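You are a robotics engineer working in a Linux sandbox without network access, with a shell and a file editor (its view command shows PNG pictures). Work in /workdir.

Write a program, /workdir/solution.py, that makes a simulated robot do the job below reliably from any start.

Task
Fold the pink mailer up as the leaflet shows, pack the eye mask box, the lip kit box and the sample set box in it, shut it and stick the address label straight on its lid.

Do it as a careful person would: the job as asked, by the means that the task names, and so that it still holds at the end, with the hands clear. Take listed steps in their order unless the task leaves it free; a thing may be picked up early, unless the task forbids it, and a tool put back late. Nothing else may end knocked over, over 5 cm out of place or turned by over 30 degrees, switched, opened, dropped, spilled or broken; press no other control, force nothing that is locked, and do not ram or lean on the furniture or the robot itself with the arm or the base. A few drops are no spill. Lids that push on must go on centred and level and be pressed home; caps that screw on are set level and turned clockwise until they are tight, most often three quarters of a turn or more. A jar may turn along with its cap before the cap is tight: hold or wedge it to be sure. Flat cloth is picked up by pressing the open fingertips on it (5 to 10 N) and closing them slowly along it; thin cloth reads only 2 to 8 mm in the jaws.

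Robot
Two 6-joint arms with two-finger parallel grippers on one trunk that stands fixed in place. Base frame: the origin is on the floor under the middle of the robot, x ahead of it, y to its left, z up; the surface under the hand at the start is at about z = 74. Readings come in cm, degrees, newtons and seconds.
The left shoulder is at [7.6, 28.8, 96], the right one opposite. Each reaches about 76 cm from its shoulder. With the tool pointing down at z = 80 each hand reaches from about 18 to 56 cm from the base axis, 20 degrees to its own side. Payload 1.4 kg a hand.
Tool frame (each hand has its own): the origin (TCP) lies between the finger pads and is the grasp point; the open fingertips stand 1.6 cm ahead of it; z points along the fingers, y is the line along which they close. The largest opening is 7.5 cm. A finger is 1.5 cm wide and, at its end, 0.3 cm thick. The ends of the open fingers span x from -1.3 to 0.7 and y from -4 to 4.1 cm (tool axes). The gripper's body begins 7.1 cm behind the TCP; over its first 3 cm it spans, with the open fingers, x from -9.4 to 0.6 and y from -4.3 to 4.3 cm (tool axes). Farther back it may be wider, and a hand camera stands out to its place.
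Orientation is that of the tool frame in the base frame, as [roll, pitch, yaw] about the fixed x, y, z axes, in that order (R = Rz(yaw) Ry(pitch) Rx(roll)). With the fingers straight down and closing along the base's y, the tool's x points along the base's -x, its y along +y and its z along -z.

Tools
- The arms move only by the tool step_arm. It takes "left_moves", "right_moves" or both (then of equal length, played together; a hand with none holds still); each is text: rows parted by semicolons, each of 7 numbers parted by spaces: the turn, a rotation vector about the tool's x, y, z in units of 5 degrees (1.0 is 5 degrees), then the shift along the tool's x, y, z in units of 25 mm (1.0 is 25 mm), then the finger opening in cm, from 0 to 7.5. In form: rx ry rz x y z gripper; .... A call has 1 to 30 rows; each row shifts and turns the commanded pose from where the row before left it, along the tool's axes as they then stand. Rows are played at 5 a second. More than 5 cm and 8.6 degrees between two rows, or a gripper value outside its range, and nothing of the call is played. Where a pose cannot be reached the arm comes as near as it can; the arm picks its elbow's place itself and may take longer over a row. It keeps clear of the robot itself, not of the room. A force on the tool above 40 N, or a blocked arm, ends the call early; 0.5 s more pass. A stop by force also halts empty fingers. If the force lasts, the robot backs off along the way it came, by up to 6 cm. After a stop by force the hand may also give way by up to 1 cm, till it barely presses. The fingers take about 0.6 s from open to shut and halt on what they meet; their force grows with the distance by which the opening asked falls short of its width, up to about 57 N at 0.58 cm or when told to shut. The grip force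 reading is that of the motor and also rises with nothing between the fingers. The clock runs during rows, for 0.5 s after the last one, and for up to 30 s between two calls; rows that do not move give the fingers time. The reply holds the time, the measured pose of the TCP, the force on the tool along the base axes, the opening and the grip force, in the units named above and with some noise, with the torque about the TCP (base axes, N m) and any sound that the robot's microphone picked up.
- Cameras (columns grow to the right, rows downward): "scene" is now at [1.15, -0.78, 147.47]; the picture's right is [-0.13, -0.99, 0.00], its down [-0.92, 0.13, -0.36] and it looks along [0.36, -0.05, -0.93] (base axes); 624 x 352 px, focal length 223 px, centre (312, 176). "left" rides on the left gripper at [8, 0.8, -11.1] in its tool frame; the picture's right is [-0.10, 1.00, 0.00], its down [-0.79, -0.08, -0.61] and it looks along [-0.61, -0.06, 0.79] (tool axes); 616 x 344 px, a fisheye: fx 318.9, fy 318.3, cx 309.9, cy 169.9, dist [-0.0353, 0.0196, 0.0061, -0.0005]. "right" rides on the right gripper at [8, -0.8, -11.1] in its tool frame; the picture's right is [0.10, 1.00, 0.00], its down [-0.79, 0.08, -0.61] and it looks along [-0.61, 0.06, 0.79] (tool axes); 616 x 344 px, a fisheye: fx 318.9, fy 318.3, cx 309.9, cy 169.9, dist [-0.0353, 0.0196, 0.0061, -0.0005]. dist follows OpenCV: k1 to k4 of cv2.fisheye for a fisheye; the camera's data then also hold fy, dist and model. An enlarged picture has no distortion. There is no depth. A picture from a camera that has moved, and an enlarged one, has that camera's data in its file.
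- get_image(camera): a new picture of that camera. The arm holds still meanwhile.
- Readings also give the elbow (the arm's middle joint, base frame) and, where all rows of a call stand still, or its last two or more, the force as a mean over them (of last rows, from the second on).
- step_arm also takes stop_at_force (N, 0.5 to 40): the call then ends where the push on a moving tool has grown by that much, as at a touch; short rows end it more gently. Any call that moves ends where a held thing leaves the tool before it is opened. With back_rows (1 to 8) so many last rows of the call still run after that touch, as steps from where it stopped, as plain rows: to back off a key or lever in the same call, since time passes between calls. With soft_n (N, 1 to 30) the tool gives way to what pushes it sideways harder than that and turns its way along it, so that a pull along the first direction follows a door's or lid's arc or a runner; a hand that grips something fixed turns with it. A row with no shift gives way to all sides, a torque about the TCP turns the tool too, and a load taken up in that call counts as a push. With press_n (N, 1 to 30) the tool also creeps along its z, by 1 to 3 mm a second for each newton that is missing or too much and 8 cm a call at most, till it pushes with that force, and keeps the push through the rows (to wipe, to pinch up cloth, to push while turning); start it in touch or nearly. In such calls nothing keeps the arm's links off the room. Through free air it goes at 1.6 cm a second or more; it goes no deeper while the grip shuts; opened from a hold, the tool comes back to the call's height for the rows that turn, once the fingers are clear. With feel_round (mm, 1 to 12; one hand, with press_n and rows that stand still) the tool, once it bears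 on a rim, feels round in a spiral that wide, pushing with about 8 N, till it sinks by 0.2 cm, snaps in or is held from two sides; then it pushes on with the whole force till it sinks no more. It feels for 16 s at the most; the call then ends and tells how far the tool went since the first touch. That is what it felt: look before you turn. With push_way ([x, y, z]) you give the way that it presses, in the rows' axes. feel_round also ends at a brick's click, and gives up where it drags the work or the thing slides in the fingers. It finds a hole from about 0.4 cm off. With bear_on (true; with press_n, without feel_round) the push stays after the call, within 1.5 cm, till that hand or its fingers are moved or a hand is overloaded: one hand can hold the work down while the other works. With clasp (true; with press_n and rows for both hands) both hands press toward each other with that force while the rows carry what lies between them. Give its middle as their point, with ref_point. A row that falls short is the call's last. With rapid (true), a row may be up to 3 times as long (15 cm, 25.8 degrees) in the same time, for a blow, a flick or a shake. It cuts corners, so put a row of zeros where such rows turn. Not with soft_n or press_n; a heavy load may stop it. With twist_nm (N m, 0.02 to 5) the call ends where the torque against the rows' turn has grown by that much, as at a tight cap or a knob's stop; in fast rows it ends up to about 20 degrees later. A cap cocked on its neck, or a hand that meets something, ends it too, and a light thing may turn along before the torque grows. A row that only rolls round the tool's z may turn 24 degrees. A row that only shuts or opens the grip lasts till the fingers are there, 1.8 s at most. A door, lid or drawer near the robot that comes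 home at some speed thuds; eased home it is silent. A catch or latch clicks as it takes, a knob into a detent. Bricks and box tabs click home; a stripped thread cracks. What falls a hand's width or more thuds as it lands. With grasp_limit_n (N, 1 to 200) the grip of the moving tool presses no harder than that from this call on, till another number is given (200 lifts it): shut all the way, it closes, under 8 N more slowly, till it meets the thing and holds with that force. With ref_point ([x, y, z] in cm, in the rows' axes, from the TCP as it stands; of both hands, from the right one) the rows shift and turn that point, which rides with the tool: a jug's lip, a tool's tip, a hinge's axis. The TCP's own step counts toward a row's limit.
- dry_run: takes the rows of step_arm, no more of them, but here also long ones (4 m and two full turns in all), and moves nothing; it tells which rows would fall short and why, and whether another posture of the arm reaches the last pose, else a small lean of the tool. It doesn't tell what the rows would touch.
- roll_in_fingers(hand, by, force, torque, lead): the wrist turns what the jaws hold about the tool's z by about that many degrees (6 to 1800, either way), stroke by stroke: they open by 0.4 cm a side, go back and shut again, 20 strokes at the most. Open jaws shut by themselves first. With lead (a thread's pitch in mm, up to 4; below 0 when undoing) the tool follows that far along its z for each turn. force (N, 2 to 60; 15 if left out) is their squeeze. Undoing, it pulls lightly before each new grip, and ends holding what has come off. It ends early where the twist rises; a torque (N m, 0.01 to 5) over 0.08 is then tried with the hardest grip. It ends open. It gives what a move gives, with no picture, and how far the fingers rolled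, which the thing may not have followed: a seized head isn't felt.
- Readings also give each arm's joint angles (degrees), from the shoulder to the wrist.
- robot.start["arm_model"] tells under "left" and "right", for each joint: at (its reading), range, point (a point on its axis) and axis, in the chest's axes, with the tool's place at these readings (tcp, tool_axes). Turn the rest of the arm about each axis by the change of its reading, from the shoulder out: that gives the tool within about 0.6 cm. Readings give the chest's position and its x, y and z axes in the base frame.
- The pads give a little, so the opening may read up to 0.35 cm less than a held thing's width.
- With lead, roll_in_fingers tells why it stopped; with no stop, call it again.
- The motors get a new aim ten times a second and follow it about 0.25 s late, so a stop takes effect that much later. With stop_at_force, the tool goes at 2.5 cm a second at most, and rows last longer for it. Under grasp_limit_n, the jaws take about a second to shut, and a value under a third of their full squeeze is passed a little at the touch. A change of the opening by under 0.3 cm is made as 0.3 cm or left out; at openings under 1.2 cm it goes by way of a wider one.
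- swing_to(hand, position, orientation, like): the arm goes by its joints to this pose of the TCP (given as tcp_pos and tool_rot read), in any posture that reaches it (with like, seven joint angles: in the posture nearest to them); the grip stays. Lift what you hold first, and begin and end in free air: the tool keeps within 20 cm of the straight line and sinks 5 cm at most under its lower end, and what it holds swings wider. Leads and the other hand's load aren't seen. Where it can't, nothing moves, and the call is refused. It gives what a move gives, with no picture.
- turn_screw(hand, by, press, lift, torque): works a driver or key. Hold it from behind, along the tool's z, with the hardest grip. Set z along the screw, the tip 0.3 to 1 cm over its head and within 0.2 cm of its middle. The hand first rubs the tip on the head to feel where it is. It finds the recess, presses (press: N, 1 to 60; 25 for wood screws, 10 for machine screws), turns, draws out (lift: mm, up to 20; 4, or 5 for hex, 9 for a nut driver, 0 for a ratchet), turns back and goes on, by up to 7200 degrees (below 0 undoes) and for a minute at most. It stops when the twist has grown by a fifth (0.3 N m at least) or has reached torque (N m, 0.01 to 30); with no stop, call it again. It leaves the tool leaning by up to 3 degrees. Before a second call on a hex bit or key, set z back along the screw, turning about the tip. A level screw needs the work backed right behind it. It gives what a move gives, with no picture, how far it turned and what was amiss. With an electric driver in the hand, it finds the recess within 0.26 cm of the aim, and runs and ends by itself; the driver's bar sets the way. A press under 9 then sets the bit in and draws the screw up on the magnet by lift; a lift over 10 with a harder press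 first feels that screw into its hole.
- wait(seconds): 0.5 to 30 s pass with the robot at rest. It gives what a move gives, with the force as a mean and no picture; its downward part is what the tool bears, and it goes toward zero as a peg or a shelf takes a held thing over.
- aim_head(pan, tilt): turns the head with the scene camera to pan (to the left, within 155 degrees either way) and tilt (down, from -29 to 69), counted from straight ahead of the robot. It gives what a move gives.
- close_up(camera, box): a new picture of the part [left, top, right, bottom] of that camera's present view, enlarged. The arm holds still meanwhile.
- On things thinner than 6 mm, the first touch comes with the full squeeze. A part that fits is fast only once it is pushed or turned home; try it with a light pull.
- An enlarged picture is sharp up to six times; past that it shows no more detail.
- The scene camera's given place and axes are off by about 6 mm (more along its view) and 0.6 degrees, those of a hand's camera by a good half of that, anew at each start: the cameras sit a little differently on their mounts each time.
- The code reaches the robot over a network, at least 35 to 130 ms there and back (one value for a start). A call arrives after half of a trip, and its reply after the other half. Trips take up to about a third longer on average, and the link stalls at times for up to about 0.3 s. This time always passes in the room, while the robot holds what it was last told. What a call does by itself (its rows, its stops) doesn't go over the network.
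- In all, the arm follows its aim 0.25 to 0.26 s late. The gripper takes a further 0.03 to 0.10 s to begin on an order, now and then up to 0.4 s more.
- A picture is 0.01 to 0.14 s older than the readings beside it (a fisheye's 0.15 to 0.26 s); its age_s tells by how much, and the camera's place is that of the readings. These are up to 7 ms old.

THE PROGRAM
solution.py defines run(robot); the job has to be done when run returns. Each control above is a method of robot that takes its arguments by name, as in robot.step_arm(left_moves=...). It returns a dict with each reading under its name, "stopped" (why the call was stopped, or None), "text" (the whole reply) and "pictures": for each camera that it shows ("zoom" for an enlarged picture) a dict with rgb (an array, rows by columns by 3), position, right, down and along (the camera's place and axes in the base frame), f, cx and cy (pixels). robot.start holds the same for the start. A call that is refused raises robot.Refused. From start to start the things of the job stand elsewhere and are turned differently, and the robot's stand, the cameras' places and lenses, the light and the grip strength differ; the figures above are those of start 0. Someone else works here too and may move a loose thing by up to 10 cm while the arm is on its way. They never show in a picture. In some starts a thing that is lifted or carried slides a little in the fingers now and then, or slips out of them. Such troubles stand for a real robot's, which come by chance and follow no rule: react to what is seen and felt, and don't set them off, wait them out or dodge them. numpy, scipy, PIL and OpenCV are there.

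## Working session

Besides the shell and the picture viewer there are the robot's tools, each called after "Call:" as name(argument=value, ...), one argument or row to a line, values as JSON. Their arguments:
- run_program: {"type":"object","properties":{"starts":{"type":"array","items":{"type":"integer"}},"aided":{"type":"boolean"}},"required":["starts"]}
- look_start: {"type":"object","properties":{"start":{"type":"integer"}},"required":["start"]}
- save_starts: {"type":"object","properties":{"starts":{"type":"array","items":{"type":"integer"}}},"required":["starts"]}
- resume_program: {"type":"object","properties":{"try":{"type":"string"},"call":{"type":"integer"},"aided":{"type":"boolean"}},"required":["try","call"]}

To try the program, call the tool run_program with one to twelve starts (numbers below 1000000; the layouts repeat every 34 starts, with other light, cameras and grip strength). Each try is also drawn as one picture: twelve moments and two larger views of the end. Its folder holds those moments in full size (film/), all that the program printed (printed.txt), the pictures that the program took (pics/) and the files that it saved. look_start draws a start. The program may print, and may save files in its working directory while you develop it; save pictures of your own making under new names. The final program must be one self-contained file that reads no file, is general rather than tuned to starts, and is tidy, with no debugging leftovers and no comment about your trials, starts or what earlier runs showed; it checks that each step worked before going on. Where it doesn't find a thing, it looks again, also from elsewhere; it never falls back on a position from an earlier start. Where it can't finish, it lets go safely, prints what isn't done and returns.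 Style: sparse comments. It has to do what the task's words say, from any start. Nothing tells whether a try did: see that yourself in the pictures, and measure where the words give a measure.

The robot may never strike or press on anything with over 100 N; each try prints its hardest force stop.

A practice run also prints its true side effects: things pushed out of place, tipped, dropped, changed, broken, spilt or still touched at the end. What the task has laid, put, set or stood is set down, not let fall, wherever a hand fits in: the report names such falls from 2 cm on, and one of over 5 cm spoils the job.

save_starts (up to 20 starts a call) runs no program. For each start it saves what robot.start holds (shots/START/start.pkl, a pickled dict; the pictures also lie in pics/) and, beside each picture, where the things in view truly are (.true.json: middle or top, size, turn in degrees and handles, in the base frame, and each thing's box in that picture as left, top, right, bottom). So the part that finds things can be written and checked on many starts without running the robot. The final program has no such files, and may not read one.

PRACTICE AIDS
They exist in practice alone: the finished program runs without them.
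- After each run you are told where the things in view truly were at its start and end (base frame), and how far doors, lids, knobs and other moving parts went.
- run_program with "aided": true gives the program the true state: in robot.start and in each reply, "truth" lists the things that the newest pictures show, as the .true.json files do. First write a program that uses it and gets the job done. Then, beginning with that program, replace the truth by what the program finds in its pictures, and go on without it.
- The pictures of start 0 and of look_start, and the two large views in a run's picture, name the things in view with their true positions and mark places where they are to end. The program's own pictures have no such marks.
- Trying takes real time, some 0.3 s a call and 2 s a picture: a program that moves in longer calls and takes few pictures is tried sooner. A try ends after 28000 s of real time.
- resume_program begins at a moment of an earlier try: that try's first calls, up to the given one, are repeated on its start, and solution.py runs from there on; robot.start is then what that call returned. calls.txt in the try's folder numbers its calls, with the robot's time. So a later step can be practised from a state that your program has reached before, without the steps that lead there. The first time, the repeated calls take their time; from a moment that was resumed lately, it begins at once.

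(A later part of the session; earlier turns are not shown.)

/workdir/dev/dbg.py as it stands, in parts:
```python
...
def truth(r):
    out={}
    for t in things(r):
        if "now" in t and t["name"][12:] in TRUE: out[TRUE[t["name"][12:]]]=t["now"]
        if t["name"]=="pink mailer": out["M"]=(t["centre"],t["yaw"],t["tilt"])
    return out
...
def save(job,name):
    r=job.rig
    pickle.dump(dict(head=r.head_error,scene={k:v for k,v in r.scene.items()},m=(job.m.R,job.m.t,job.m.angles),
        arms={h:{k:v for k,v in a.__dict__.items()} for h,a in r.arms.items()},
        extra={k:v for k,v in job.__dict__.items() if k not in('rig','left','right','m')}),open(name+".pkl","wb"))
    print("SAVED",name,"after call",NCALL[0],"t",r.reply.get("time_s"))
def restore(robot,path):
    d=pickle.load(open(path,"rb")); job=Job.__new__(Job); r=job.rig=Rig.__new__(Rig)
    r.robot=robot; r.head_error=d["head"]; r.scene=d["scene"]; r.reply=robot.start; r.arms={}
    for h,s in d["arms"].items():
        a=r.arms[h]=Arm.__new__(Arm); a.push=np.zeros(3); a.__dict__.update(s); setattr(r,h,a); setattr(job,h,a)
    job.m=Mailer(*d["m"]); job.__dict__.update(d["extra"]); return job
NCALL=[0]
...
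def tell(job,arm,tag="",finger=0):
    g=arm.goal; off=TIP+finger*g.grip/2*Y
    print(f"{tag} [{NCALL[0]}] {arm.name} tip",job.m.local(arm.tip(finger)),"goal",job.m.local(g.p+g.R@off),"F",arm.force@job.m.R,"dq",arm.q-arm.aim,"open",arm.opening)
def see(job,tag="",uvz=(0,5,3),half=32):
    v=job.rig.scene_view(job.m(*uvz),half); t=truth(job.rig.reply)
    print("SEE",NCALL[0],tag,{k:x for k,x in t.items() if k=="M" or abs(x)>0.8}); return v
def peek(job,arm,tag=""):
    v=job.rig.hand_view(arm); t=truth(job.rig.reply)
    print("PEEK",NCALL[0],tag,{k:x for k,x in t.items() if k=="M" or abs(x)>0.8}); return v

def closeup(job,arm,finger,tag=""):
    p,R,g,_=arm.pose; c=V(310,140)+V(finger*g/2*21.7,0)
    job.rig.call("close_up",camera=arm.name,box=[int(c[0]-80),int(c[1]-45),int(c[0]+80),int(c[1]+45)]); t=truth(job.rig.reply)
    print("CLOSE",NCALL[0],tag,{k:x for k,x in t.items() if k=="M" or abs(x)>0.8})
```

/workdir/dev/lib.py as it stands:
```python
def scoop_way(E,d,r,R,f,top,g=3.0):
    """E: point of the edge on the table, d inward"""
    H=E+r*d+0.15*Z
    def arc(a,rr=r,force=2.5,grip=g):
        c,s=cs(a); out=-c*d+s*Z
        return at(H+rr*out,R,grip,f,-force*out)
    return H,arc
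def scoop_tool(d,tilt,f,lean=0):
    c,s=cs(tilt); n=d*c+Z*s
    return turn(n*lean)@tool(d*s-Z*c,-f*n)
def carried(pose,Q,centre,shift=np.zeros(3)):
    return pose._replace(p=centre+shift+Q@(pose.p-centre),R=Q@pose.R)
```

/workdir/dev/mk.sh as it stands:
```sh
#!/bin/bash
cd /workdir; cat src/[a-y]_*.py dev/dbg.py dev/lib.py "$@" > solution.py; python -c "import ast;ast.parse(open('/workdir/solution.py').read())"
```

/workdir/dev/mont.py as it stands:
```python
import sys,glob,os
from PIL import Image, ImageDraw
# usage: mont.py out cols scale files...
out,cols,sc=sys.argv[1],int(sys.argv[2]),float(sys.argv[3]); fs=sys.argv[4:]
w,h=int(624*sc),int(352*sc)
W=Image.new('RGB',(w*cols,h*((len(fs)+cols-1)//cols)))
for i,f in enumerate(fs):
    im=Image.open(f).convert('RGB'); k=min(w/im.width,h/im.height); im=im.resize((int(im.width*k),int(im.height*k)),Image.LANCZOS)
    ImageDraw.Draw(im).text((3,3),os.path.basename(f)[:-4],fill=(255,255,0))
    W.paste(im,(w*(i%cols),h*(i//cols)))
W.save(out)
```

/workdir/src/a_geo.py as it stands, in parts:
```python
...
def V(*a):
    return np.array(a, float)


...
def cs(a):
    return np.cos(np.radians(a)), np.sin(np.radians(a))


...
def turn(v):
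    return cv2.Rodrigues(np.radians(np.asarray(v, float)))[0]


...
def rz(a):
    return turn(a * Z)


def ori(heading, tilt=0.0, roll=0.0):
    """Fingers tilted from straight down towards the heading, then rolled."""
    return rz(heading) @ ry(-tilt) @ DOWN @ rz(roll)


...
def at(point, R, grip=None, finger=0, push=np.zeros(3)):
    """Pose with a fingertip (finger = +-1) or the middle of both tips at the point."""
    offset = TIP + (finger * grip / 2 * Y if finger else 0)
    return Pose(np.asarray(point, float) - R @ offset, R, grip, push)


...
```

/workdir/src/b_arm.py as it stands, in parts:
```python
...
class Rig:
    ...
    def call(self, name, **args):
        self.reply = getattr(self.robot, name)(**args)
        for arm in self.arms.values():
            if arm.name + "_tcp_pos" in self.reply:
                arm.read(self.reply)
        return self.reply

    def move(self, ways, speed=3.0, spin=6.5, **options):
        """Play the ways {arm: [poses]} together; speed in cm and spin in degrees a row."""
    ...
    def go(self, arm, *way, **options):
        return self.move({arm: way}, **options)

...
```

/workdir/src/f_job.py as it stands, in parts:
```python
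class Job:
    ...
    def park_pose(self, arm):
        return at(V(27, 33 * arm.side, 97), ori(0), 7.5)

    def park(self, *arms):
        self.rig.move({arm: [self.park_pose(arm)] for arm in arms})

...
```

Call:
run_program(
  starts=[4],
  aided=true,
)

```text
start 4: the program ran to its end; ended at 61 s after 45 calls; force stops 0; side effects: none; picture: runs/021_start4/film.png
truly, at the start (base frame, cm): pink mailer middle [36.6, -5.0, 74.1], turned -91.0 degrees; eye mask box middle [46.0, -43.1, 74.8], turned -52.0 degrees; pink mailer inside top [37.0, -5.0, 74.3], turned -91.0 degrees; lip kit box middle [29.1, -38.5, 74.8], turned -45.0 degrees; sample set box middle [51.3, -26.4, 74.8], turned 76.0 degrees; address label middle [39.3, 32.5, 81.5], turned -111.0 degrees; pink mailer right inner wall middle [36.3, -24.4, 74.1], turned to 0.0 degrees (shut 90.0, open 0.0); label feeder middle [42.6, 31.2, 77.7], turned -111.0 degrees; pink mailer right wall top middle [36.4, -21.0, 74.1], turned to 0.0 degrees (shut 90.0, open 0.0); pink mailer right front ear middle [27.5, -16.5, 74.1], turned to -0.0 degrees (shut 90.0, open 0.0); pink mailer right outer wall middle [36.4, -17.5, 74.1], turned to -0.0 degrees (shut 90.0, open 0.0); pink mailer right back ear middle [45.4, -16.8, 74.1], turned to 0.0 degrees (shut 90.0, open 0.0); pink mailer front wall middle [27.6, -4.9, 74.1], turned to 0.0 degrees (shut 90.0, open 0.0); pink mailer left inner wall middle [37.0, 14.4, 74.1], turned to 0.0 degrees (shut 90.0, open 0.0); mailer leaflet middle [63.4, 36.2, 87.3], turned -90.0 degrees; pink mailer left wall top middle [36.9, 11.0, 74.1], turned to 0.0 degrees (shut 90.0, open 0.0)
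truly, at the end (base frame, cm): pink mailer middle [36.7, -4.9, 74.1], turned -91.0 degrees; eye mask box middle [46.0, -43.1, 74.8], turned -52.0 degrees; pink mailer inside top [37.1, -5.0, 74.3], turned -91.0 degrees; lip kit box middle [29.1, -38.5, 74.8], turned -45.0 degrees; sample set box middle [51.3, -26.4, 74.8], turned 76.0 degrees; address label middle [39.3, 32.5, 81.5], turned -111.0 degrees; label feeder middle [42.6, 31.2, 77.7], turned -111.0 degrees; pink mailer right inner wall middle [36.4, -24.4, 74.2], turned to -0.0 degrees (shut 90.0, open 0.0); pink mailer right wall top middle [36.5, -20.9, 74.2], turned to -0.0 degrees (shut 90.0, open 0.0); pink mailer right front ear middle [27.6, -16.5, 74.2], turned to 0.0 degrees (shut 90.0, open 0.0); pink mailer right outer wall middle [36.5, -17.4, 74.2], turned to 0.0 degrees (shut 90.0, open 0.0); pink mailer left inner wall middle [36.9, 14.5, 74.2], turned to -0.0 degrees (shut 90.0, open 0.0); pink mailer right back ear middle [45.4, -16.7, 74.2], turned to 0.0 degrees (shut 90.0, open 0.0); pink mailer left wall top middle [36.8, 11.0, 74.2], turned to -0.0 degrees (shut 90.0, open 0.0); pink mailer left front ear middle [27.9, 6.8, 74.2], turned to 0.0 degrees (shut 90.0, open 0.0); pink mailer left outer wall middle [36.8, 7.6, 74.2], turned to 0.0 degrees (shut 90.0, open 0.0)
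truly, parts that move: pink mailer right inner wall turns from 90 (shut) to 0 (open) degrees: 0 at the start, 0 to 0 on the way, -0 at the end; pink mailer right wall top turns from 90 (shut) to 0 (open) degrees: 0 at the start, 0 to 0 on the way, -0 at the end; pink mailer right front ear turns from 90 (shut) to 0 (open) degrees: -0 at the start, -0 to -0 on the way, 0 at the end; pink mailer right outer wall turns from 90 (shut) to 0 (open) degrees: -0 at the start, -0 to -0 on the way, 0 at the end; pink mailer right back ear turns from 90 (shut) to 0 (open) degrees: 0 at the start, 0 to 0 on the way, 0 at the end; pink mailer front wall turns from 90 (shut) to 0 (open) degrees: 0 at the start, 0 to 0 on the way, 0 at the end; pink mailer left inner wall turns from 90 (shut) to 0 (open) degrees: 0 at the start, 0 to 0 on the way, -0 at the end; pink mailer left wall top turns from 90 (shut) to 0 (open) degrees: 0 at the start, 0 to 0 on the way, -0 at the end
SAVED cal after call 18 t 28.8
[35.76 -5.52 74.  ] -91.19687270142975
 [20] left tip [-1.29 -0.47  0.32] goal [-1.01 -0.    0.29] F [-0.42  1.06 17.4 ] dq [ 0.23 -0.25  0.3   0.91  0.16  0.38] open 7.49
down [20] right tip [15.82  8.5   0.33] goal [15.62  8.78  0.09] F [ 1.03 -1.18  3.2 ] dq [-0.22 -0.62  0.58  0.42  0.04 -0.27] open 3.04
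edge [21] right tip [14.19  8.62  0.4 ] goal [14.43  8.78  0.09] F [ 3.23 -1.44  3.7 ] dq [ 0.22 -0.43  0.17  0.41 -0.4  -0.08] open 3.04
CLOSE 22  {'M': ([36.7, -4.9, 74.1], -91.0, 0)}
10 [23] right tip [14.06  8.4   0.78] goal [14.34  8.78  1.09] F [ 2.29  0.65 -0.6 ] dq [ 0.3   0.58  0.04  0.23 -0.44 -0.09] open 3.04
CLOSE 24  {'M': ([36.7, -4.9, 74.1], -91.0, 0)}
25 [25] right tip [13.56  8.51  1.94] goal [13.92  8.78  2.44] F [ 0.31 -0.39  0.6 ] dq [ 0.38  0.72  0.25 -0.54 -0.5   0.04] open 3.04
CLOSE 26  {'M': ([36.7, -4.9, 74.1], -91.0, 0)}
55 [27] right tip [12.    8.33  3.91] goal [12.11  8.78  4.6 ] F [ 1.15 -2.38 -0.7 ] dq [ 0.33  0.81  0.35 -0.18  0.1  -0.3 ] open 3.04
CLOSE 28  {'M': ([36.7, -4.9, 74.1], -91.0, 0)}
in [29] right tip [10.3   8.77  2.05] goal [10.25  8.78  1.94] F [-0.01  0.4   1.  ] dq [-0.03 -0.27  0.16  0.03 -0.02 -0.2 ] open 3.04
PEEK 30  {'M': ([36.7, -4.9, 74.1], -91.0, 0)}
shut [31] right tip [10.34  8.7   1.87] goal [10.25  8.78  1.94] F [-0.4  -0.11  1.  ] dq [-0.07  0.15 -0.11  0.3   0.09 -0.23] open 0.0
PEEK 32  {'M': ([36.7, -4.9, 74.1], -91.0, 0)}
None
SAVED pinched after call 33 t 49.4
SEE 34  {'M': ([36.7, -4.9, 74.1], -91.0, 0)}
25 [35] right tip [10.2   7.65  2.84] goal [10.25  7.76  3.  ] F [-0.83  1.58 -1.1 ] dq [-0.02  0.36 -0.11  0.11 -0.25  0.1 ] open 0.0
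SEE 36  {'M': ([36.7, -4.9, 74.1], -91.0, 0)}
50 [37] right tip [10.19  6.44  3.6 ] goal [10.25  6.38  3.52] F [1.69 0.43 1.2 ] dq [-0.04 -0.09 -0.23  0.33 -0.29 -0.08] open 0.0
SEE 38  {'M': ([36.7, -4.9, 74.1], -91.0, 0)}
SEE 40  {'M': ([36.7, -4.9, 74.1], -91.0, 0)}
SEE 42  {'M': ([36.7, -4.9, 74.1], -91.0, 0)}
SEE 45  {'M': ([36.7, -4.9, 74.1], -91.0, 0)}
SAVED carried after call 45 t None
```

```bash
cd /workdir; python dev/mont.py m1.png 2 0.9 runs/021_start4/pics/02[2468]_zoom.png runs/021_start4/pics/030_right.png runs/021_start4/pics/034_zoom.png
```

```text
Traceback (most recent call last):
  File "/workdir/dev/mont.py", line 8, in <module>
    im=Image.open(f).convert('RGB'); k=min(w/im.width,h/im.height); im=im.resize((int(im.width*k),int(im.height*k)),Image.LANCZOS)
       ~~~~~~~~~~^^^
FileNotFoundError: [Errno 2] No such file or directory: 'runs/021_start4/pics/02[2468]_zoom.png'
```

View /workdir/m1.png

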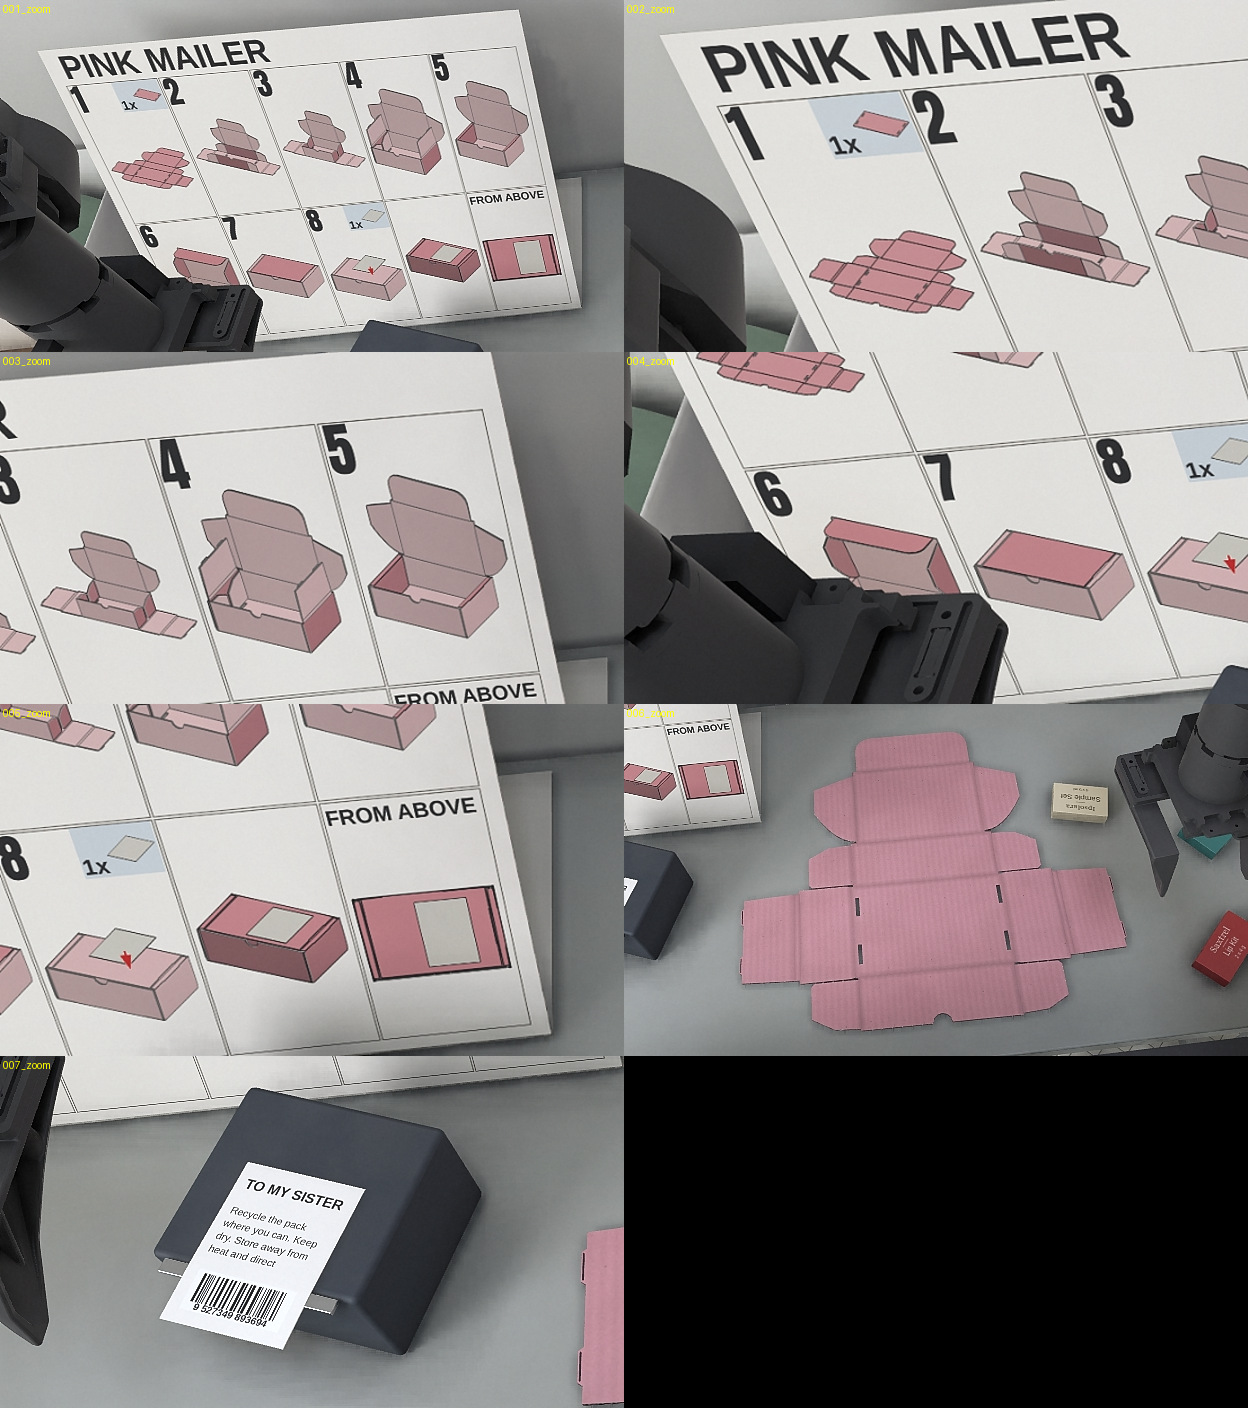

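```bash
cd /workdir; ls runs/021_start4/pics/*.png | xargs -n1 basename | tr '\n' ' '; cat > dev/last.sh <<'E'
#!/bin/bash
# usage: last.sh cols scale from [to]  -> montage of newest run's pictures from index
cd /workdir; r=${RUN:-$(ls -d runs/* | tail -1)}; f=$(ls $r/pics/*.png | grep -v /000_ | sed -n "${3:-1},${4:-\$}p"); python dev/mont.py m1.png $1 $2 $f; echo $r $(echo $f | wc -w)
E
chmod +x dev/last.sh; dev/last.sh 2 0.9 9 14
```

```text
000_left.png 000_right.png 000_scene.png 003_scene.png 004_zoom.png 006_right.png 009_right.png 011_right.png 015_left.png 018_left.png 020_left.png 027_zoom.png 029_zoom.png 031_zoom.png 034_zoom.png 036_right.png 038_right.png 041_zoom.png 043_zoom.png 045_zoom.png 047_zoom.png 050_zoom.png 053_zoom.png runs/021_start4 6
```

View /workdir/m1.png

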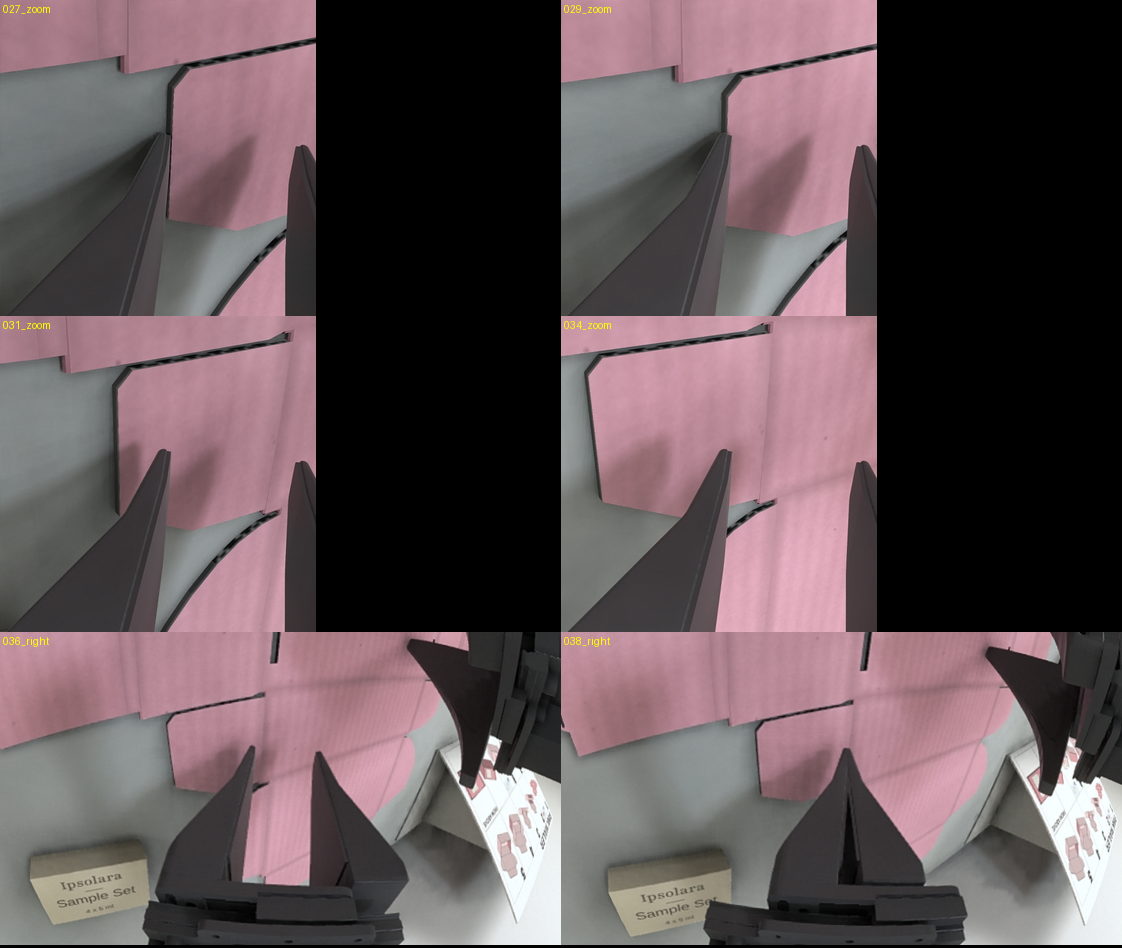

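```bash
cd /workdir; cat > dev/e.py <<'E'
def run(robot):
    job=restore(robot,"/workdir/runs/021_start4/cal.pkl"); NCALL[0]=18; rig=job.rig; m=job.m
    L,Rt=job.left,job.right; U,W=m.R[:,0],m.R[:,1]
    RH=ori(-50,18); P=m(-3,5,0.3)
    d=-U; f=-1; tilt=25; R=scoop_tool(d,tilt,f); E=m(14.42,8.8); g=3
    H,arc=scoop_way(E,d,5.44,R,f,55)
    rig.move({L:[at(P+8*Z,RH,7.5),at(P+1*Z,RH,7.5)],Rt:[at(E-1.5*d+8*Z,R,g,f),at(E-1.5*d+1.5*Z,R,g,f)]})
    rig.move({L:[at(P,RH,7.5),at(P,RH,7.5,push=-18*Z)],Rt:[at(E-1.0*d+0.1*Z,R,g,f),at(E-1.0*d+0.1*Z,R,g,f,-1.5*Z)]},speed=0.7)
    tell(job,L); tell(job,Rt,"down",f)
    rig.go(Rt,at(E+0.1*Z,R,g,f,-1*Z),at(E+0.1*Z,R,g,f,-1*Z+7*d),speed=0.5); tell(job,Rt,"edge",f); closeup(job,Rt,f)
    rig.go(Rt,*[arc(a,force=6) for a in range(0,51,10)]); tell(job,Rt,50,f); closeup(job,Rt,f)
    rig.go(Rt,arc(45,5.44,0),arc(30,7.5,0)); closeup(job,Rt,f,"released")
    tilt=40; R=scoop_tool(d,tilt,f); H,arc=scoop_way(E,d,5.44,R,f,55)
    rig.go(Rt,arc(4,7,0),arc(4,5,0),arc(10,4,0),arc(30,2.5,0),arc(50,2.2,0),speed=1); tell(job,Rt,"in",f); peek(job,Rt)
    G=at(H+2.2*(-cs(50)[0]*d+cs(50)[1]*Z),R,0)
    rig.go(Rt,arc(50,2.2,0,2),arc(50,2.2,0,1),G,G,G); tell(job,Rt,"shut"); peek(job,Rt)
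    rig.go(L,at(P+1*Z,RH,7.5),at(P+8*Z,RH,7.5),job.park_pose(L)); save(job,"pinched")
    for a1 in (25,50):
        rig.go(Rt,carried(G,turn(U*(a1-12.5)),m(0,5.9,0.15)),carried(G,turn(U*a1),m(0,5.9,0.15))); tell(job,Rt,a1); see(job)
    G=carried(G,turn(U*22),m(0,5.9,0.15)); rig.go(Rt,G); see(job)
    rig.go(Rt,*[carried(G,rz(-44*k),m.t,k*V(1.4,8,0)) for k in np.linspace(0.1,1,10)]); see(job)
    G=Rt.goal; rig.go(Rt,G._replace(grip=3),G._replace(grip=3),G._replace(grip=3,p=G.p-6*G.R[:,2])); job.park(Rt); see(job); save(job,"carried")
E
dev/mk.sh dev/e.py
```

```text
(no output)
```

Call:
resume_program(
  try="021_start4",
  call=18,
  aided=true,
)

```text
start 4: the program ran to its end; ended at 62 s after 24 calls; force stops 0; side effects: none; picture: runs/022_start4/film.png
truly, at the start (base frame, cm): pink mailer middle [36.6, -5.0, 74.1], turned -91.0 degrees; eye mask box middle [46.0, -43.1, 74.8], turned -52.0 degrees; pink mailer inside top [37.0, -5.0, 74.3], turned -91.0 degrees; lip kit box middle [29.1, -38.5, 74.8], turned -45.0 degrees; sample set box middle [51.3, -26.4, 74.8], turned 76.0 degrees; address label middle [39.3, 32.5, 81.5], turned -111.0 degrees; pink mailer right inner wall middle [36.3, -24.4, 74.1], turned to 0.0 degrees (shut 90.0, open 0.0); label feeder middle [42.6, 31.2, 77.7], turned -111.0 degrees; pink mailer right wall top middle [36.4, -21.0, 74.1], turned to 0.0 degrees (shut 90.0, open 0.0); pink mailer right front ear middle [27.5, -16.5, 74.1], turned to -0.0 degrees (shut 90.0, open 0.0); pink mailer right outer wall middle [36.4, -17.5, 74.1], turned to -0.0 degrees (shut 90.0, open 0.0); pink mailer right back ear middle [45.4, -16.8, 74.1], turned to 0.0 degrees (shut 90.0, open 0.0); pink mailer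 front wall middle [27.6, -4.9, 74.1], turned to 0.0 degrees (shut 90.0, open 0.0); pink mailer left inner wall middle [37.0, 14.4, 74.1], turned to 0.0 degrees (shut 90.0, open 0.0); mailer leaflet middle [63.4, 36.2, 87.3], turned -90.0 degrees; pink mailer left wall top middle [36.9, 11.0, 74.1], turned to 0.0 degrees (shut 90.0, open 0.0)
truly, at the end (base frame, cm): pink mailer middle [36.7, -4.8, 74.1], turned -90.0 degrees; eye mask box middle [46.0, -43.1, 74.8], turned -52.0 degrees; pink mailer inside top [37.1, -4.8, 74.3], turned -90.0 degrees; lip kit box middle [29.1, -38.5, 74.8], turned -45.0 degrees; sample set box middle [51.3, -26.4, 74.8], turned 76.0 degrees; address label middle [39.3, 32.5, 81.5], turned -111.0 degrees; label feeder middle [42.6, 31.2, 77.7], turned -111.0 degrees; pink mailer right inner wall middle [36.6, -24.2, 74.2], turned to -0.0 degrees (shut 90.0, open 0.0); pink mailer right wall top middle [36.6, -20.7, 74.2], turned to -0.0 degrees (shut 90.0, open 0.0); pink mailer right front ear middle [27.7, -16.3, 74.2], turned to 0.0 degrees (shut 90.0, open 0.0); pink mailer right outer wall middle [36.6, -17.3, 74.2], turned to 0.0 degrees (shut 90.0, open 0.0); pink mailer left inner wall middle [36.7, 14.7, 74.2], turned to 0.0 degrees (shut 90.0, open 0.0); pink mailer right back ear middle [45.5, -16.4, 74.2], turned to 0.2 degrees (shut 90.0, open 0.0); pink mailer left wall top middle [36.7, 11.2, 74.2], turned to 0.0 degrees (shut 90.0, open 0.0); pink mailer left front ear middle [27.8, 6.9, 74.2], turned to 0.0 degrees (shut 90.0, open 0.0); pink mailer left outer wall middle [36.7, 7.7, 74.2], turned to 0.0 degrees (shut 90.0, open 0.0)
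truly, parts that move: pink mailer right inner wall turns from 90 (shut) to 0 (open) degrees: 0 at the start, 0 to 0 on the way, -0 at the end; pink mailer right wall top turns from 90 (shut) to 0 (open) degrees: 0 at the start, 0 to 0 on the way, -0 at the end; pink mailer right front ear turns from 90 (shut) to 0 (open) degrees: -0 at the start, -0 to -0 on the way, 0 at the end; pink mailer right outer wall turns from 90 (shut) to 0 (open) degrees: -0 at the start, -0 to -0 on the way, 0 at the end; pink mailer right back ear turns from 90 (shut) to 0 (open) degrees: 0 at the start, 0 to 0.2 on the way, 0.2 at the end; pink mailer front wall turns from 90 (shut) to 0 (open) degrees: 0 at the start, 0 to 0 on the way, 0 at the end; pink mailer left inner wall turns from 90 (shut) to 0 (open) degrees: 0 at the start, 0 to 0 on the way, 0 at the end; pink mailer left wall top turns from 90 (shut) to 0 (open) degrees: 0 at the start, 0 to 0 on the way, 0 at the end
 [20] left tip [-3.26  4.56  0.24] goal [-3.01  5.    0.29] F [ 0.51 -0.12 19.8 ] dq [ 0.18 -0.15  0.28  0.8   0.13 -0.07] open 7.49
down [20] right tip [15.6   8.74  0.26] goal [15.43  8.78  0.09] F [-0.07 -1.51  2.2 ] dq [-0.11 -0.68  0.69 -0.32  0.21 -0.34] open 3.04
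edge [21] right tip [14.15  8.65  0.29] goal [14.43  8.78  0.09] F [ 6.33 -1.48  4.9 ] dq [ 0.26 -0.26  0.09  0.24 -0.5  -0.04] open 3.07
CLOSE 22  {'M': ([36.6, -5.0, 74.1], -91.0, 0)}
50 [23] right tip [11.95  8.1   2.79] goal [12.49  8.78  4.31] F [-0.16 -1.9  -0.  ] dq [ 1.35  1.57  0.91 -1.53  0.93  0.24] open 3.04
CLOSE 24  {'M': ([36.6, -5.0, 74.1], -91.0, 0)}
CLOSE 26 released {'M': ([36.6, -5.0, 74.1], -91.0, 0)}
in [27] right tip [14.02  8.92  0.49] goal [10.4   8.78  1.82] F [10.69  0.82  3.2 ] dq [-2.72  0.33  0.09  1.39  6.09 -2.07] open 3.1
PEEK 28  {'M': ([36.7, -5.0, 74.1], -91.0, 0)}
shut [29] right tip [10.89  8.65  1.39] goal [10.4   8.78  1.83] F [-0.07 -1.5  -0.  ] dq [-0.2   0.03  0.43 -0.17  1.27 -0.61] open 0.0
PEEK 30  {'M': ([36.7, -4.7, 74.1], -90.0, 0)}
SAVED pinched after call 31 t 49.9
25 [32] right tip [10.46  7.72  2.72] goal [10.4   7.81  2.89] F [ 1.17  1.43 -1.7 ] dq [-0.22  0.38  0.03 -0.13 -0.4  -0.12] open 0.0
SEE 33  {'M': ([36.7, -4.8, 74.1], -90.0, 0)}
50 [34] right tip [10.36  6.45  3.49] goal [10.4   6.47  3.45] F [-0.12  1.    0.4 ] dq [-0.03 -0.09 -0.13  0.35 -0.26 -0.11] open 0.0
SEE 35  {'M': ([36.7, -4.8, 74.1], -90.0, 0)}
SEE 37  {'M': ([36.7, -4.8, 74.1], -90.0, 0)}
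SEE 39  {'M': ([36.7, -4.8, 74.1], -90.0, 0)}
SEE 42  {'M': ([36.7, -4.8, 74.1], -90.0, 0)}
SAVED carried after call 42 t None
```

```bash
cd /workdir; dev/last.sh 3 0.7
```

```text
runs/022_start4 10
```

View /workdir/m1.png

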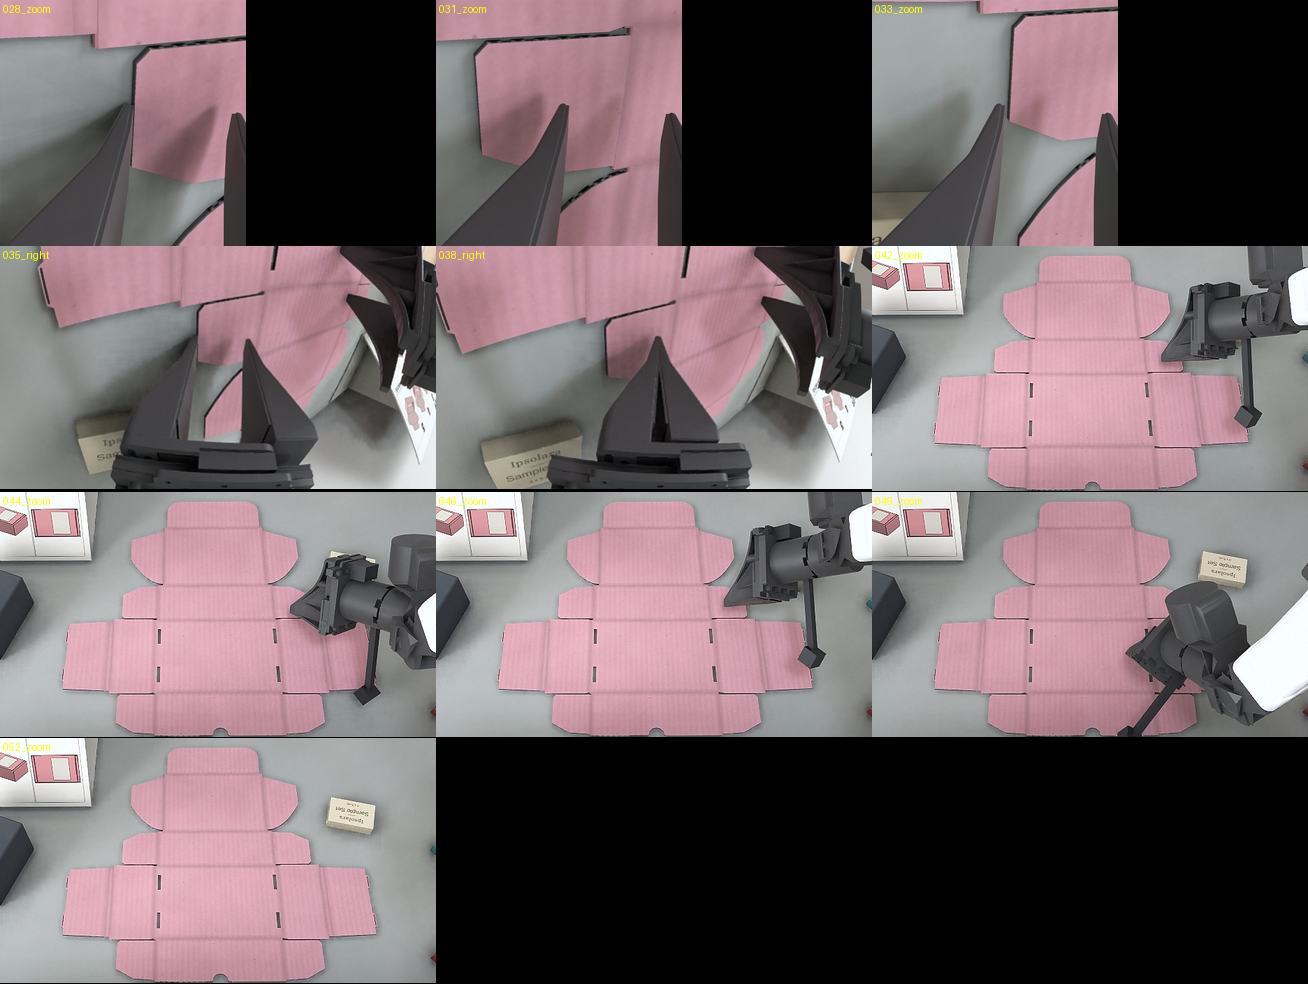

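```bash
cd /workdir; python -c "
from PIL import Image
a=Image.open('runs/022_start4/pics/028_zoom.png');print(a.size)
w,h=a.size
a.crop((int(w*.35),int(h*.3),int(w*.7),int(h*.6))).resize((900,772),Image.LANCZOS).save('m1.png')"; cat runs/022_start4/pics/028_zoom.json | head -c 900
```

```text
(616, 616)
{"position": [36.51, -24.4, 86.09], "right": [-0.041, 0.8672, 0.4964], "down": [0.7668, -0.2913, 0.572], "along": [0.6405, 0.4041, -0.653], "f": 1157.7, "cx": 443.6, "cy": 425.0, "age_s": 0.221}
```

View /workdir/m1.png

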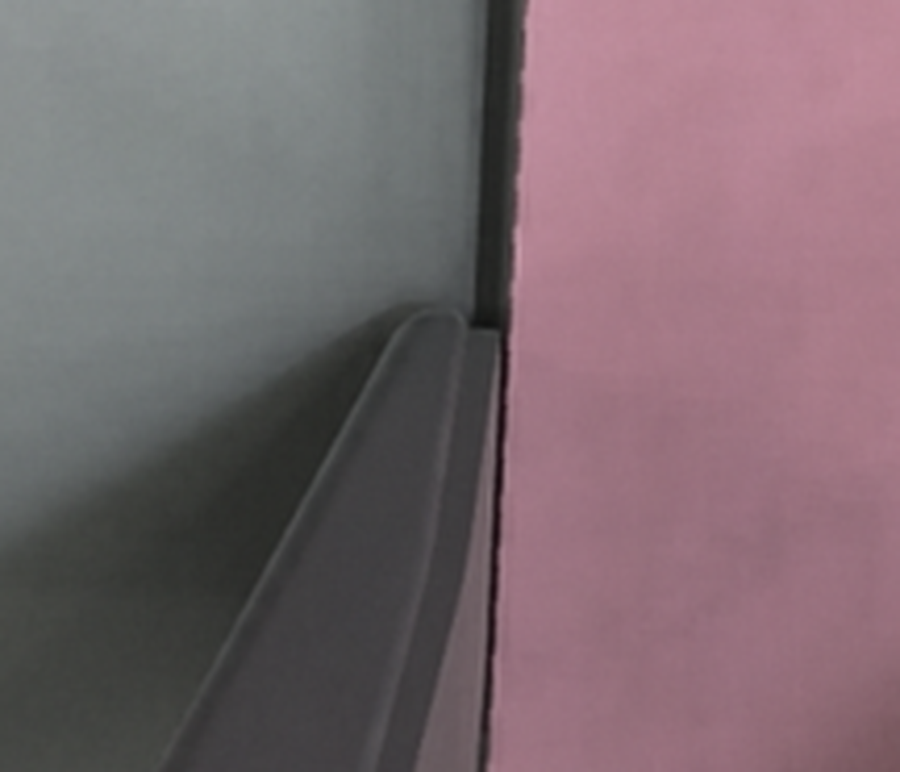

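```bash
cd /workdir; cat >> dev/dbg.py <<'E'
def micro(job,arm,finger,tag="",half=28):
    p,R,g,_=arm.pose; c=V(310,150)+V(finger*g/2*21.7,0)
    job.rig.call("close_up",camera=arm.name,box=[int(c[0]-half),int(c[1]-half),int(c[0]+half),int(c[1]+half)]); t=truth(job.rig.reply)
    print("MICRO",NCALL[0],tag,{k:x for k,x in t.items() if k=="M" or abs(x)>0.3})
E
cat > dev/e.py <<'E'
def run(robot):
    job=restore(robot,"/workdir/runs/021_start4/cal.pkl"); NCALL[0]=18; rig=job.rig; m=job.m
    L,Rt=job.left,job.right; U,W=m.R[:,0],m.R[:,1]
    RH=ori(-50,18); P=m(-5,5,0.3)
    d=-U; f=-1; E=m(14.42,8.6); g=3; R=scoop_tool(d,0,f)
    rig.move({L:[at(P+8*Z,RH,7.5),at(P+1*Z,RH,7.5)],Rt:[at(E-1.5*d+8*Z,R,g,f),at(E-1.5*d+1.5*Z,R,g,f)]})
    rig.go(L,at(P,RH,7.5),at(P,RH,7.5,push=-18*Z),speed=0.7)
    for tilt in (4,9,15):
        R=scoop_tool(d,tilt,f); g=3 if tilt>6 else 5
        H,arc=scoop_way(E,d,5.44,R,f,55,g)
        rig.go(Rt,at(E-1.0*d+1.5*Z,R,g,f),at(E-1.0*d+0.1*Z,R,g,f),at(E-1.0*d+0.1*Z,R,g,f,-1.5*Z),at(E+0.1*Z,R,g,f,-1*Z),at(E+0.1*Z,R,g,f,-1*Z+6*d),speed=0.7)
        tell(job,Rt,f"tilt {tilt} edge",f); micro(job,Rt,f)
        for a in (4,14):
            rig.go(Rt,arc(a/2,force=6),arc(a,force=6)); tell(job,Rt,a,f); micro(job,Rt,f)
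        rig.go(Rt,arc(14,5.44,0),arc(14,7,0))
E
dev/mk.sh dev/e.py
```

```text
(no output)
```

Call:
resume_program(
  try="021_start4",
  call=18,
  aided=true,
)

```text
start 4: the program ran to its end; ended at 53 s after 23 calls; force stops 0; side effects: parcel is still touched; parcel back is still touched; picture: runs/023_start4/film.png
truly, at the start (base frame, cm): pink mailer middle [36.6, -5.0, 74.1], turned -91.0 degrees; eye mask box middle [46.0, -43.1, 74.8], turned -52.0 degrees; pink mailer inside top [37.0, -5.0, 74.3], turned -91.0 degrees; lip kit box middle [29.1, -38.5, 74.8], turned -45.0 degrees; sample set box middle [51.3, -26.4, 74.8], turned 76.0 degrees; address label middle [39.3, 32.5, 81.5], turned -111.0 degrees; pink mailer right inner wall middle [36.3, -24.4, 74.1], turned to 0.0 degrees (shut 90.0, open 0.0); label feeder middle [42.6, 31.2, 77.7], turned -111.0 degrees; pink mailer right wall top middle [36.4, -21.0, 74.1], turned to 0.0 degrees (shut 90.0, open 0.0); pink mailer right front ear middle [27.5, -16.5, 74.1], turned to -0.0 degrees (shut 90.0, open 0.0); pink mailer right outer wall middle [36.4, -17.5, 74.1], turned to -0.0 degrees (shut 90.0, open 0.0); pink mailer right back ear middle [45.4, -16.8, 74.1], turned to 0.0 degrees (shut 90.0, open 0.0); pink mailer front wall middle [27.6, -4.9, 74.1], turned to 0.0 degrees (shut 90.0, open 0.0); pink mailer left inner wall middle [37.0, 14.4, 74.1], turned to 0.0 degrees (shut 90.0, open 0.0); mailer leaflet middle [63.4, 36.2, 87.3], turned -90.0 degrees; pink mailer left wall top middle [36.9, 11.0, 74.1], turned to 0.0 degrees (shut 90.0, open 0.0)
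truly, at the end (base frame, cm): pink mailer middle [36.7, -5.0, 74.1], turned -91.0 degrees; eye mask box middle [46.0, -43.1, 74.8], turned -52.0 degrees; pink mailer inside top [37.1, -5.0, 74.3], turned -91.0 degrees; lip kit box middle [29.1, -38.5, 74.8], turned -45.0 degrees; sample set box middle [51.3, -26.4, 74.8], turned 76.0 degrees; pink mailer right back ear middle [45.4, -16.8, 74.2], turned to 0.8 degrees (shut 90.0, open 0.0); pink mailer back wall middle [45.7, -5.2, 74.1], turned to -0.0 degrees (shut 90.0, open 0.0); pink mailer left back ear middle [45.8, 6.4, 74.2], turned to 0.0 degrees (shut 90.0, open 0.0); pink mailer left outer wall middle [36.9, 7.5, 74.1], turned to 0.0 degrees (shut 90.0, open 0.0); pink mailer right wall top middle [36.4, -21.0, 74.2], turned to -0.0 degrees (shut 90.0, open 0.0); pink mailer right outer wall middle [36.4, -17.5, 74.2], turned to 0.0 degrees (shut 90.0, open 0.0); pink mailer right inner wall middle [36.3, -24.4, 74.2], turned to -0.0 degrees (shut 90.0, open 0.0); pink mailer right lid wing middle [54.5, -15.9, 74.2], turned to 0.0 degrees (shut 90.0, open 0.0); pink mailer left wall top middle [36.9, 11.0, 74.2], turned to -0.0 degrees (shut 90.0, open 0.0); pink mailer left lid wing middle [54.8, 5.2, 74.2], turned to 0.0 degrees (shut 90.0, open 0.0); pink mailer lid middle [54.6, -5.3, 74.1], turned to 0.0 degrees (shut 90.0, open 0.0)
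truly, parts that move: pink mailer right inner wall turns from 90 (shut) to 0 (open) degrees: 0 at the start, 0 to 0 on the way, -0 at the end; pink mailer right wall top turns from 90 (shut) to 0 (open) degrees: 0 at the start, 0 to 0 on the way, -0 at the end; pink mailer right front ear turns from 90 (shut) to 0 (open) degrees: -0 at the start, -0 to -0 on the way, -0 at the end; pink mailer right outer wall turns from 90 (shut) to 0 (open) degrees: -0 at the start, -0 to -0 on the way, 0 at the end; pink mailer right back ear turns from 90 (shut) to 0 (open) degrees: 0 at the start, 0 to 6.8 on the way, 0.8 at the end; pink mailer front wall turns from 90 (shut) to 0 (open) degrees: 0 at the start, 0 to 0 on the way, 0 at the end; pink mailer left inner wall turns from 90 (shut) to 0 (open) degrees: 0 at the start, 0 to 0 on the way, 0 at the end; pink mailer left wall top turns from 90 (shut) to 0 (open) degrees: 0 at the start, 0 to 0 on the way, -0 at the end
tilt 4 edge [21] right tip [14.07  8.64  0.11] goal [14.43  8.58  0.1 ] F [ 5.84 -1.79  5.39] dq [ 0.16  0.11 -0.29 -0.03 -0.66  0.31] open 5.02
MICRO 22  {'M': ([36.6, -5.0, 74.1], -91.0, 0)}
4 [23] right tip [14.09  8.65  0.23] goal [14.42  8.58  0.52] F [ 4.36  1.69 -1.6 ] dq [ 0.13  0.38 -0.03 -0.65 -0.63  0.28] open 5.02
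MICRO 24  {'M': ([36.6, -5.0, 74.1], -91.0, 0)}
14 [25] right tip [14.06  8.64  0.74] goal [14.27  8.58  1.46] F [ 4.59  0.6  -1.5 ] dq [-0.01  1.09 -0.18 -0.87 -0.63  0.14] open 5.02
MICRO 26  {'M': ([36.6, -5.0, 74.1], -91.0, 0), 'earBR': 5.2}
tilt 9 edge [28] right tip [14.12  8.67  0.16] goal [14.43  8.58  0.09] F [ 6.05 -2.18  1.79] dq [ 0.19  0.1  -0.35  0.09 -0.53  0.03] open 3.04
MICRO 29  {'M': ([36.7, -5.0, 74.1], -91.0, 0)}
4 [30] right tip [14.1   8.68  0.3 ] goal [14.42  8.58  0.52] F [ 5.28  1.01 -1.1 ] dq [ 0.2   0.46 -0.27 -0.38 -0.52  0.13] open 3.04
MICRO 31  {'M': ([36.7, -5.0, 74.1], -91.0, 0)}
14 [32] right tip [14.08  8.68  0.95] goal [14.27  8.58  1.46] F [ 5.08  1.21 -0.6 ] dq [ 0.14  0.57  0.23 -1.14 -0.27  0.16] open 3.04
MICRO 33  {'M': ([36.7, -5.0, 74.1], -91.0, 0), 'earBR': 6.8}
tilt 15 edge [35] right tip [14.09  8.69  0.27] goal [14.43  8.58  0.09] F [ 6.04 -1.78  0.69] dq [ 0.27 -0.14 -0.18 -0.03 -0.43  0.22] open 3.04
MICRO 36  {'M': ([36.7, -5.0, 74.1], -91.0, 0)}
4 [37] right tip [14.11  8.7   0.36] goal [14.42  8.58  0.52] F [ 6.61 -0.36 -1.1 ] dq [ 0.23  0.29 -0.08 -0.54 -0.44  0.18] open 3.04
MICRO 38  {'M': ([36.7, -5.0, 74.1], -91.0, 0)}
14 [39] right tip [14.1   8.68  0.9 ] goal [14.27  8.58  1.46] F [ 5.39  0.41 -0.6 ] dq [ 0.33  0.7   0.1  -1.06  0.17  0.03] open 3.04
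MICRO 40  {'M': ([36.7, -5.0, 74.1], -91.0, 0), 'earBR': 5.2}
```

```bash
cd /workdir; cat > dev/mont.py <<'E'
import sys,os
from PIL import Image, ImageDraw
out,cols,sc=sys.argv[1],int(sys.argv[2]),float(sys.argv[3]); fs=sys.argv[4:]
ims=[Image.open(f).convert('RGB') for f in fs]
h=int(352*sc); w=int(h*max(i.width/i.height for i in ims))
W=Image.new('RGB',(w*cols,h*((len(fs)+cols-1)//cols)))
for i,(f,im) in enumerate(zip(fs,ims)):
    k=min(w/im.width,h/im.height); im=im.resize((int(im.width*k),int(im.height*k)),Image.LANCZOS)
    ImageDraw.Draw(im).text((3,3),os.path.basename(f)[:-4],fill=(255,255,0))
    W.paste(im,(w*(i%cols),h*(i//cols)))
W.save(out)
E
dev/last.sh 3 0.8
```

```text
runs/023_start4 9
```

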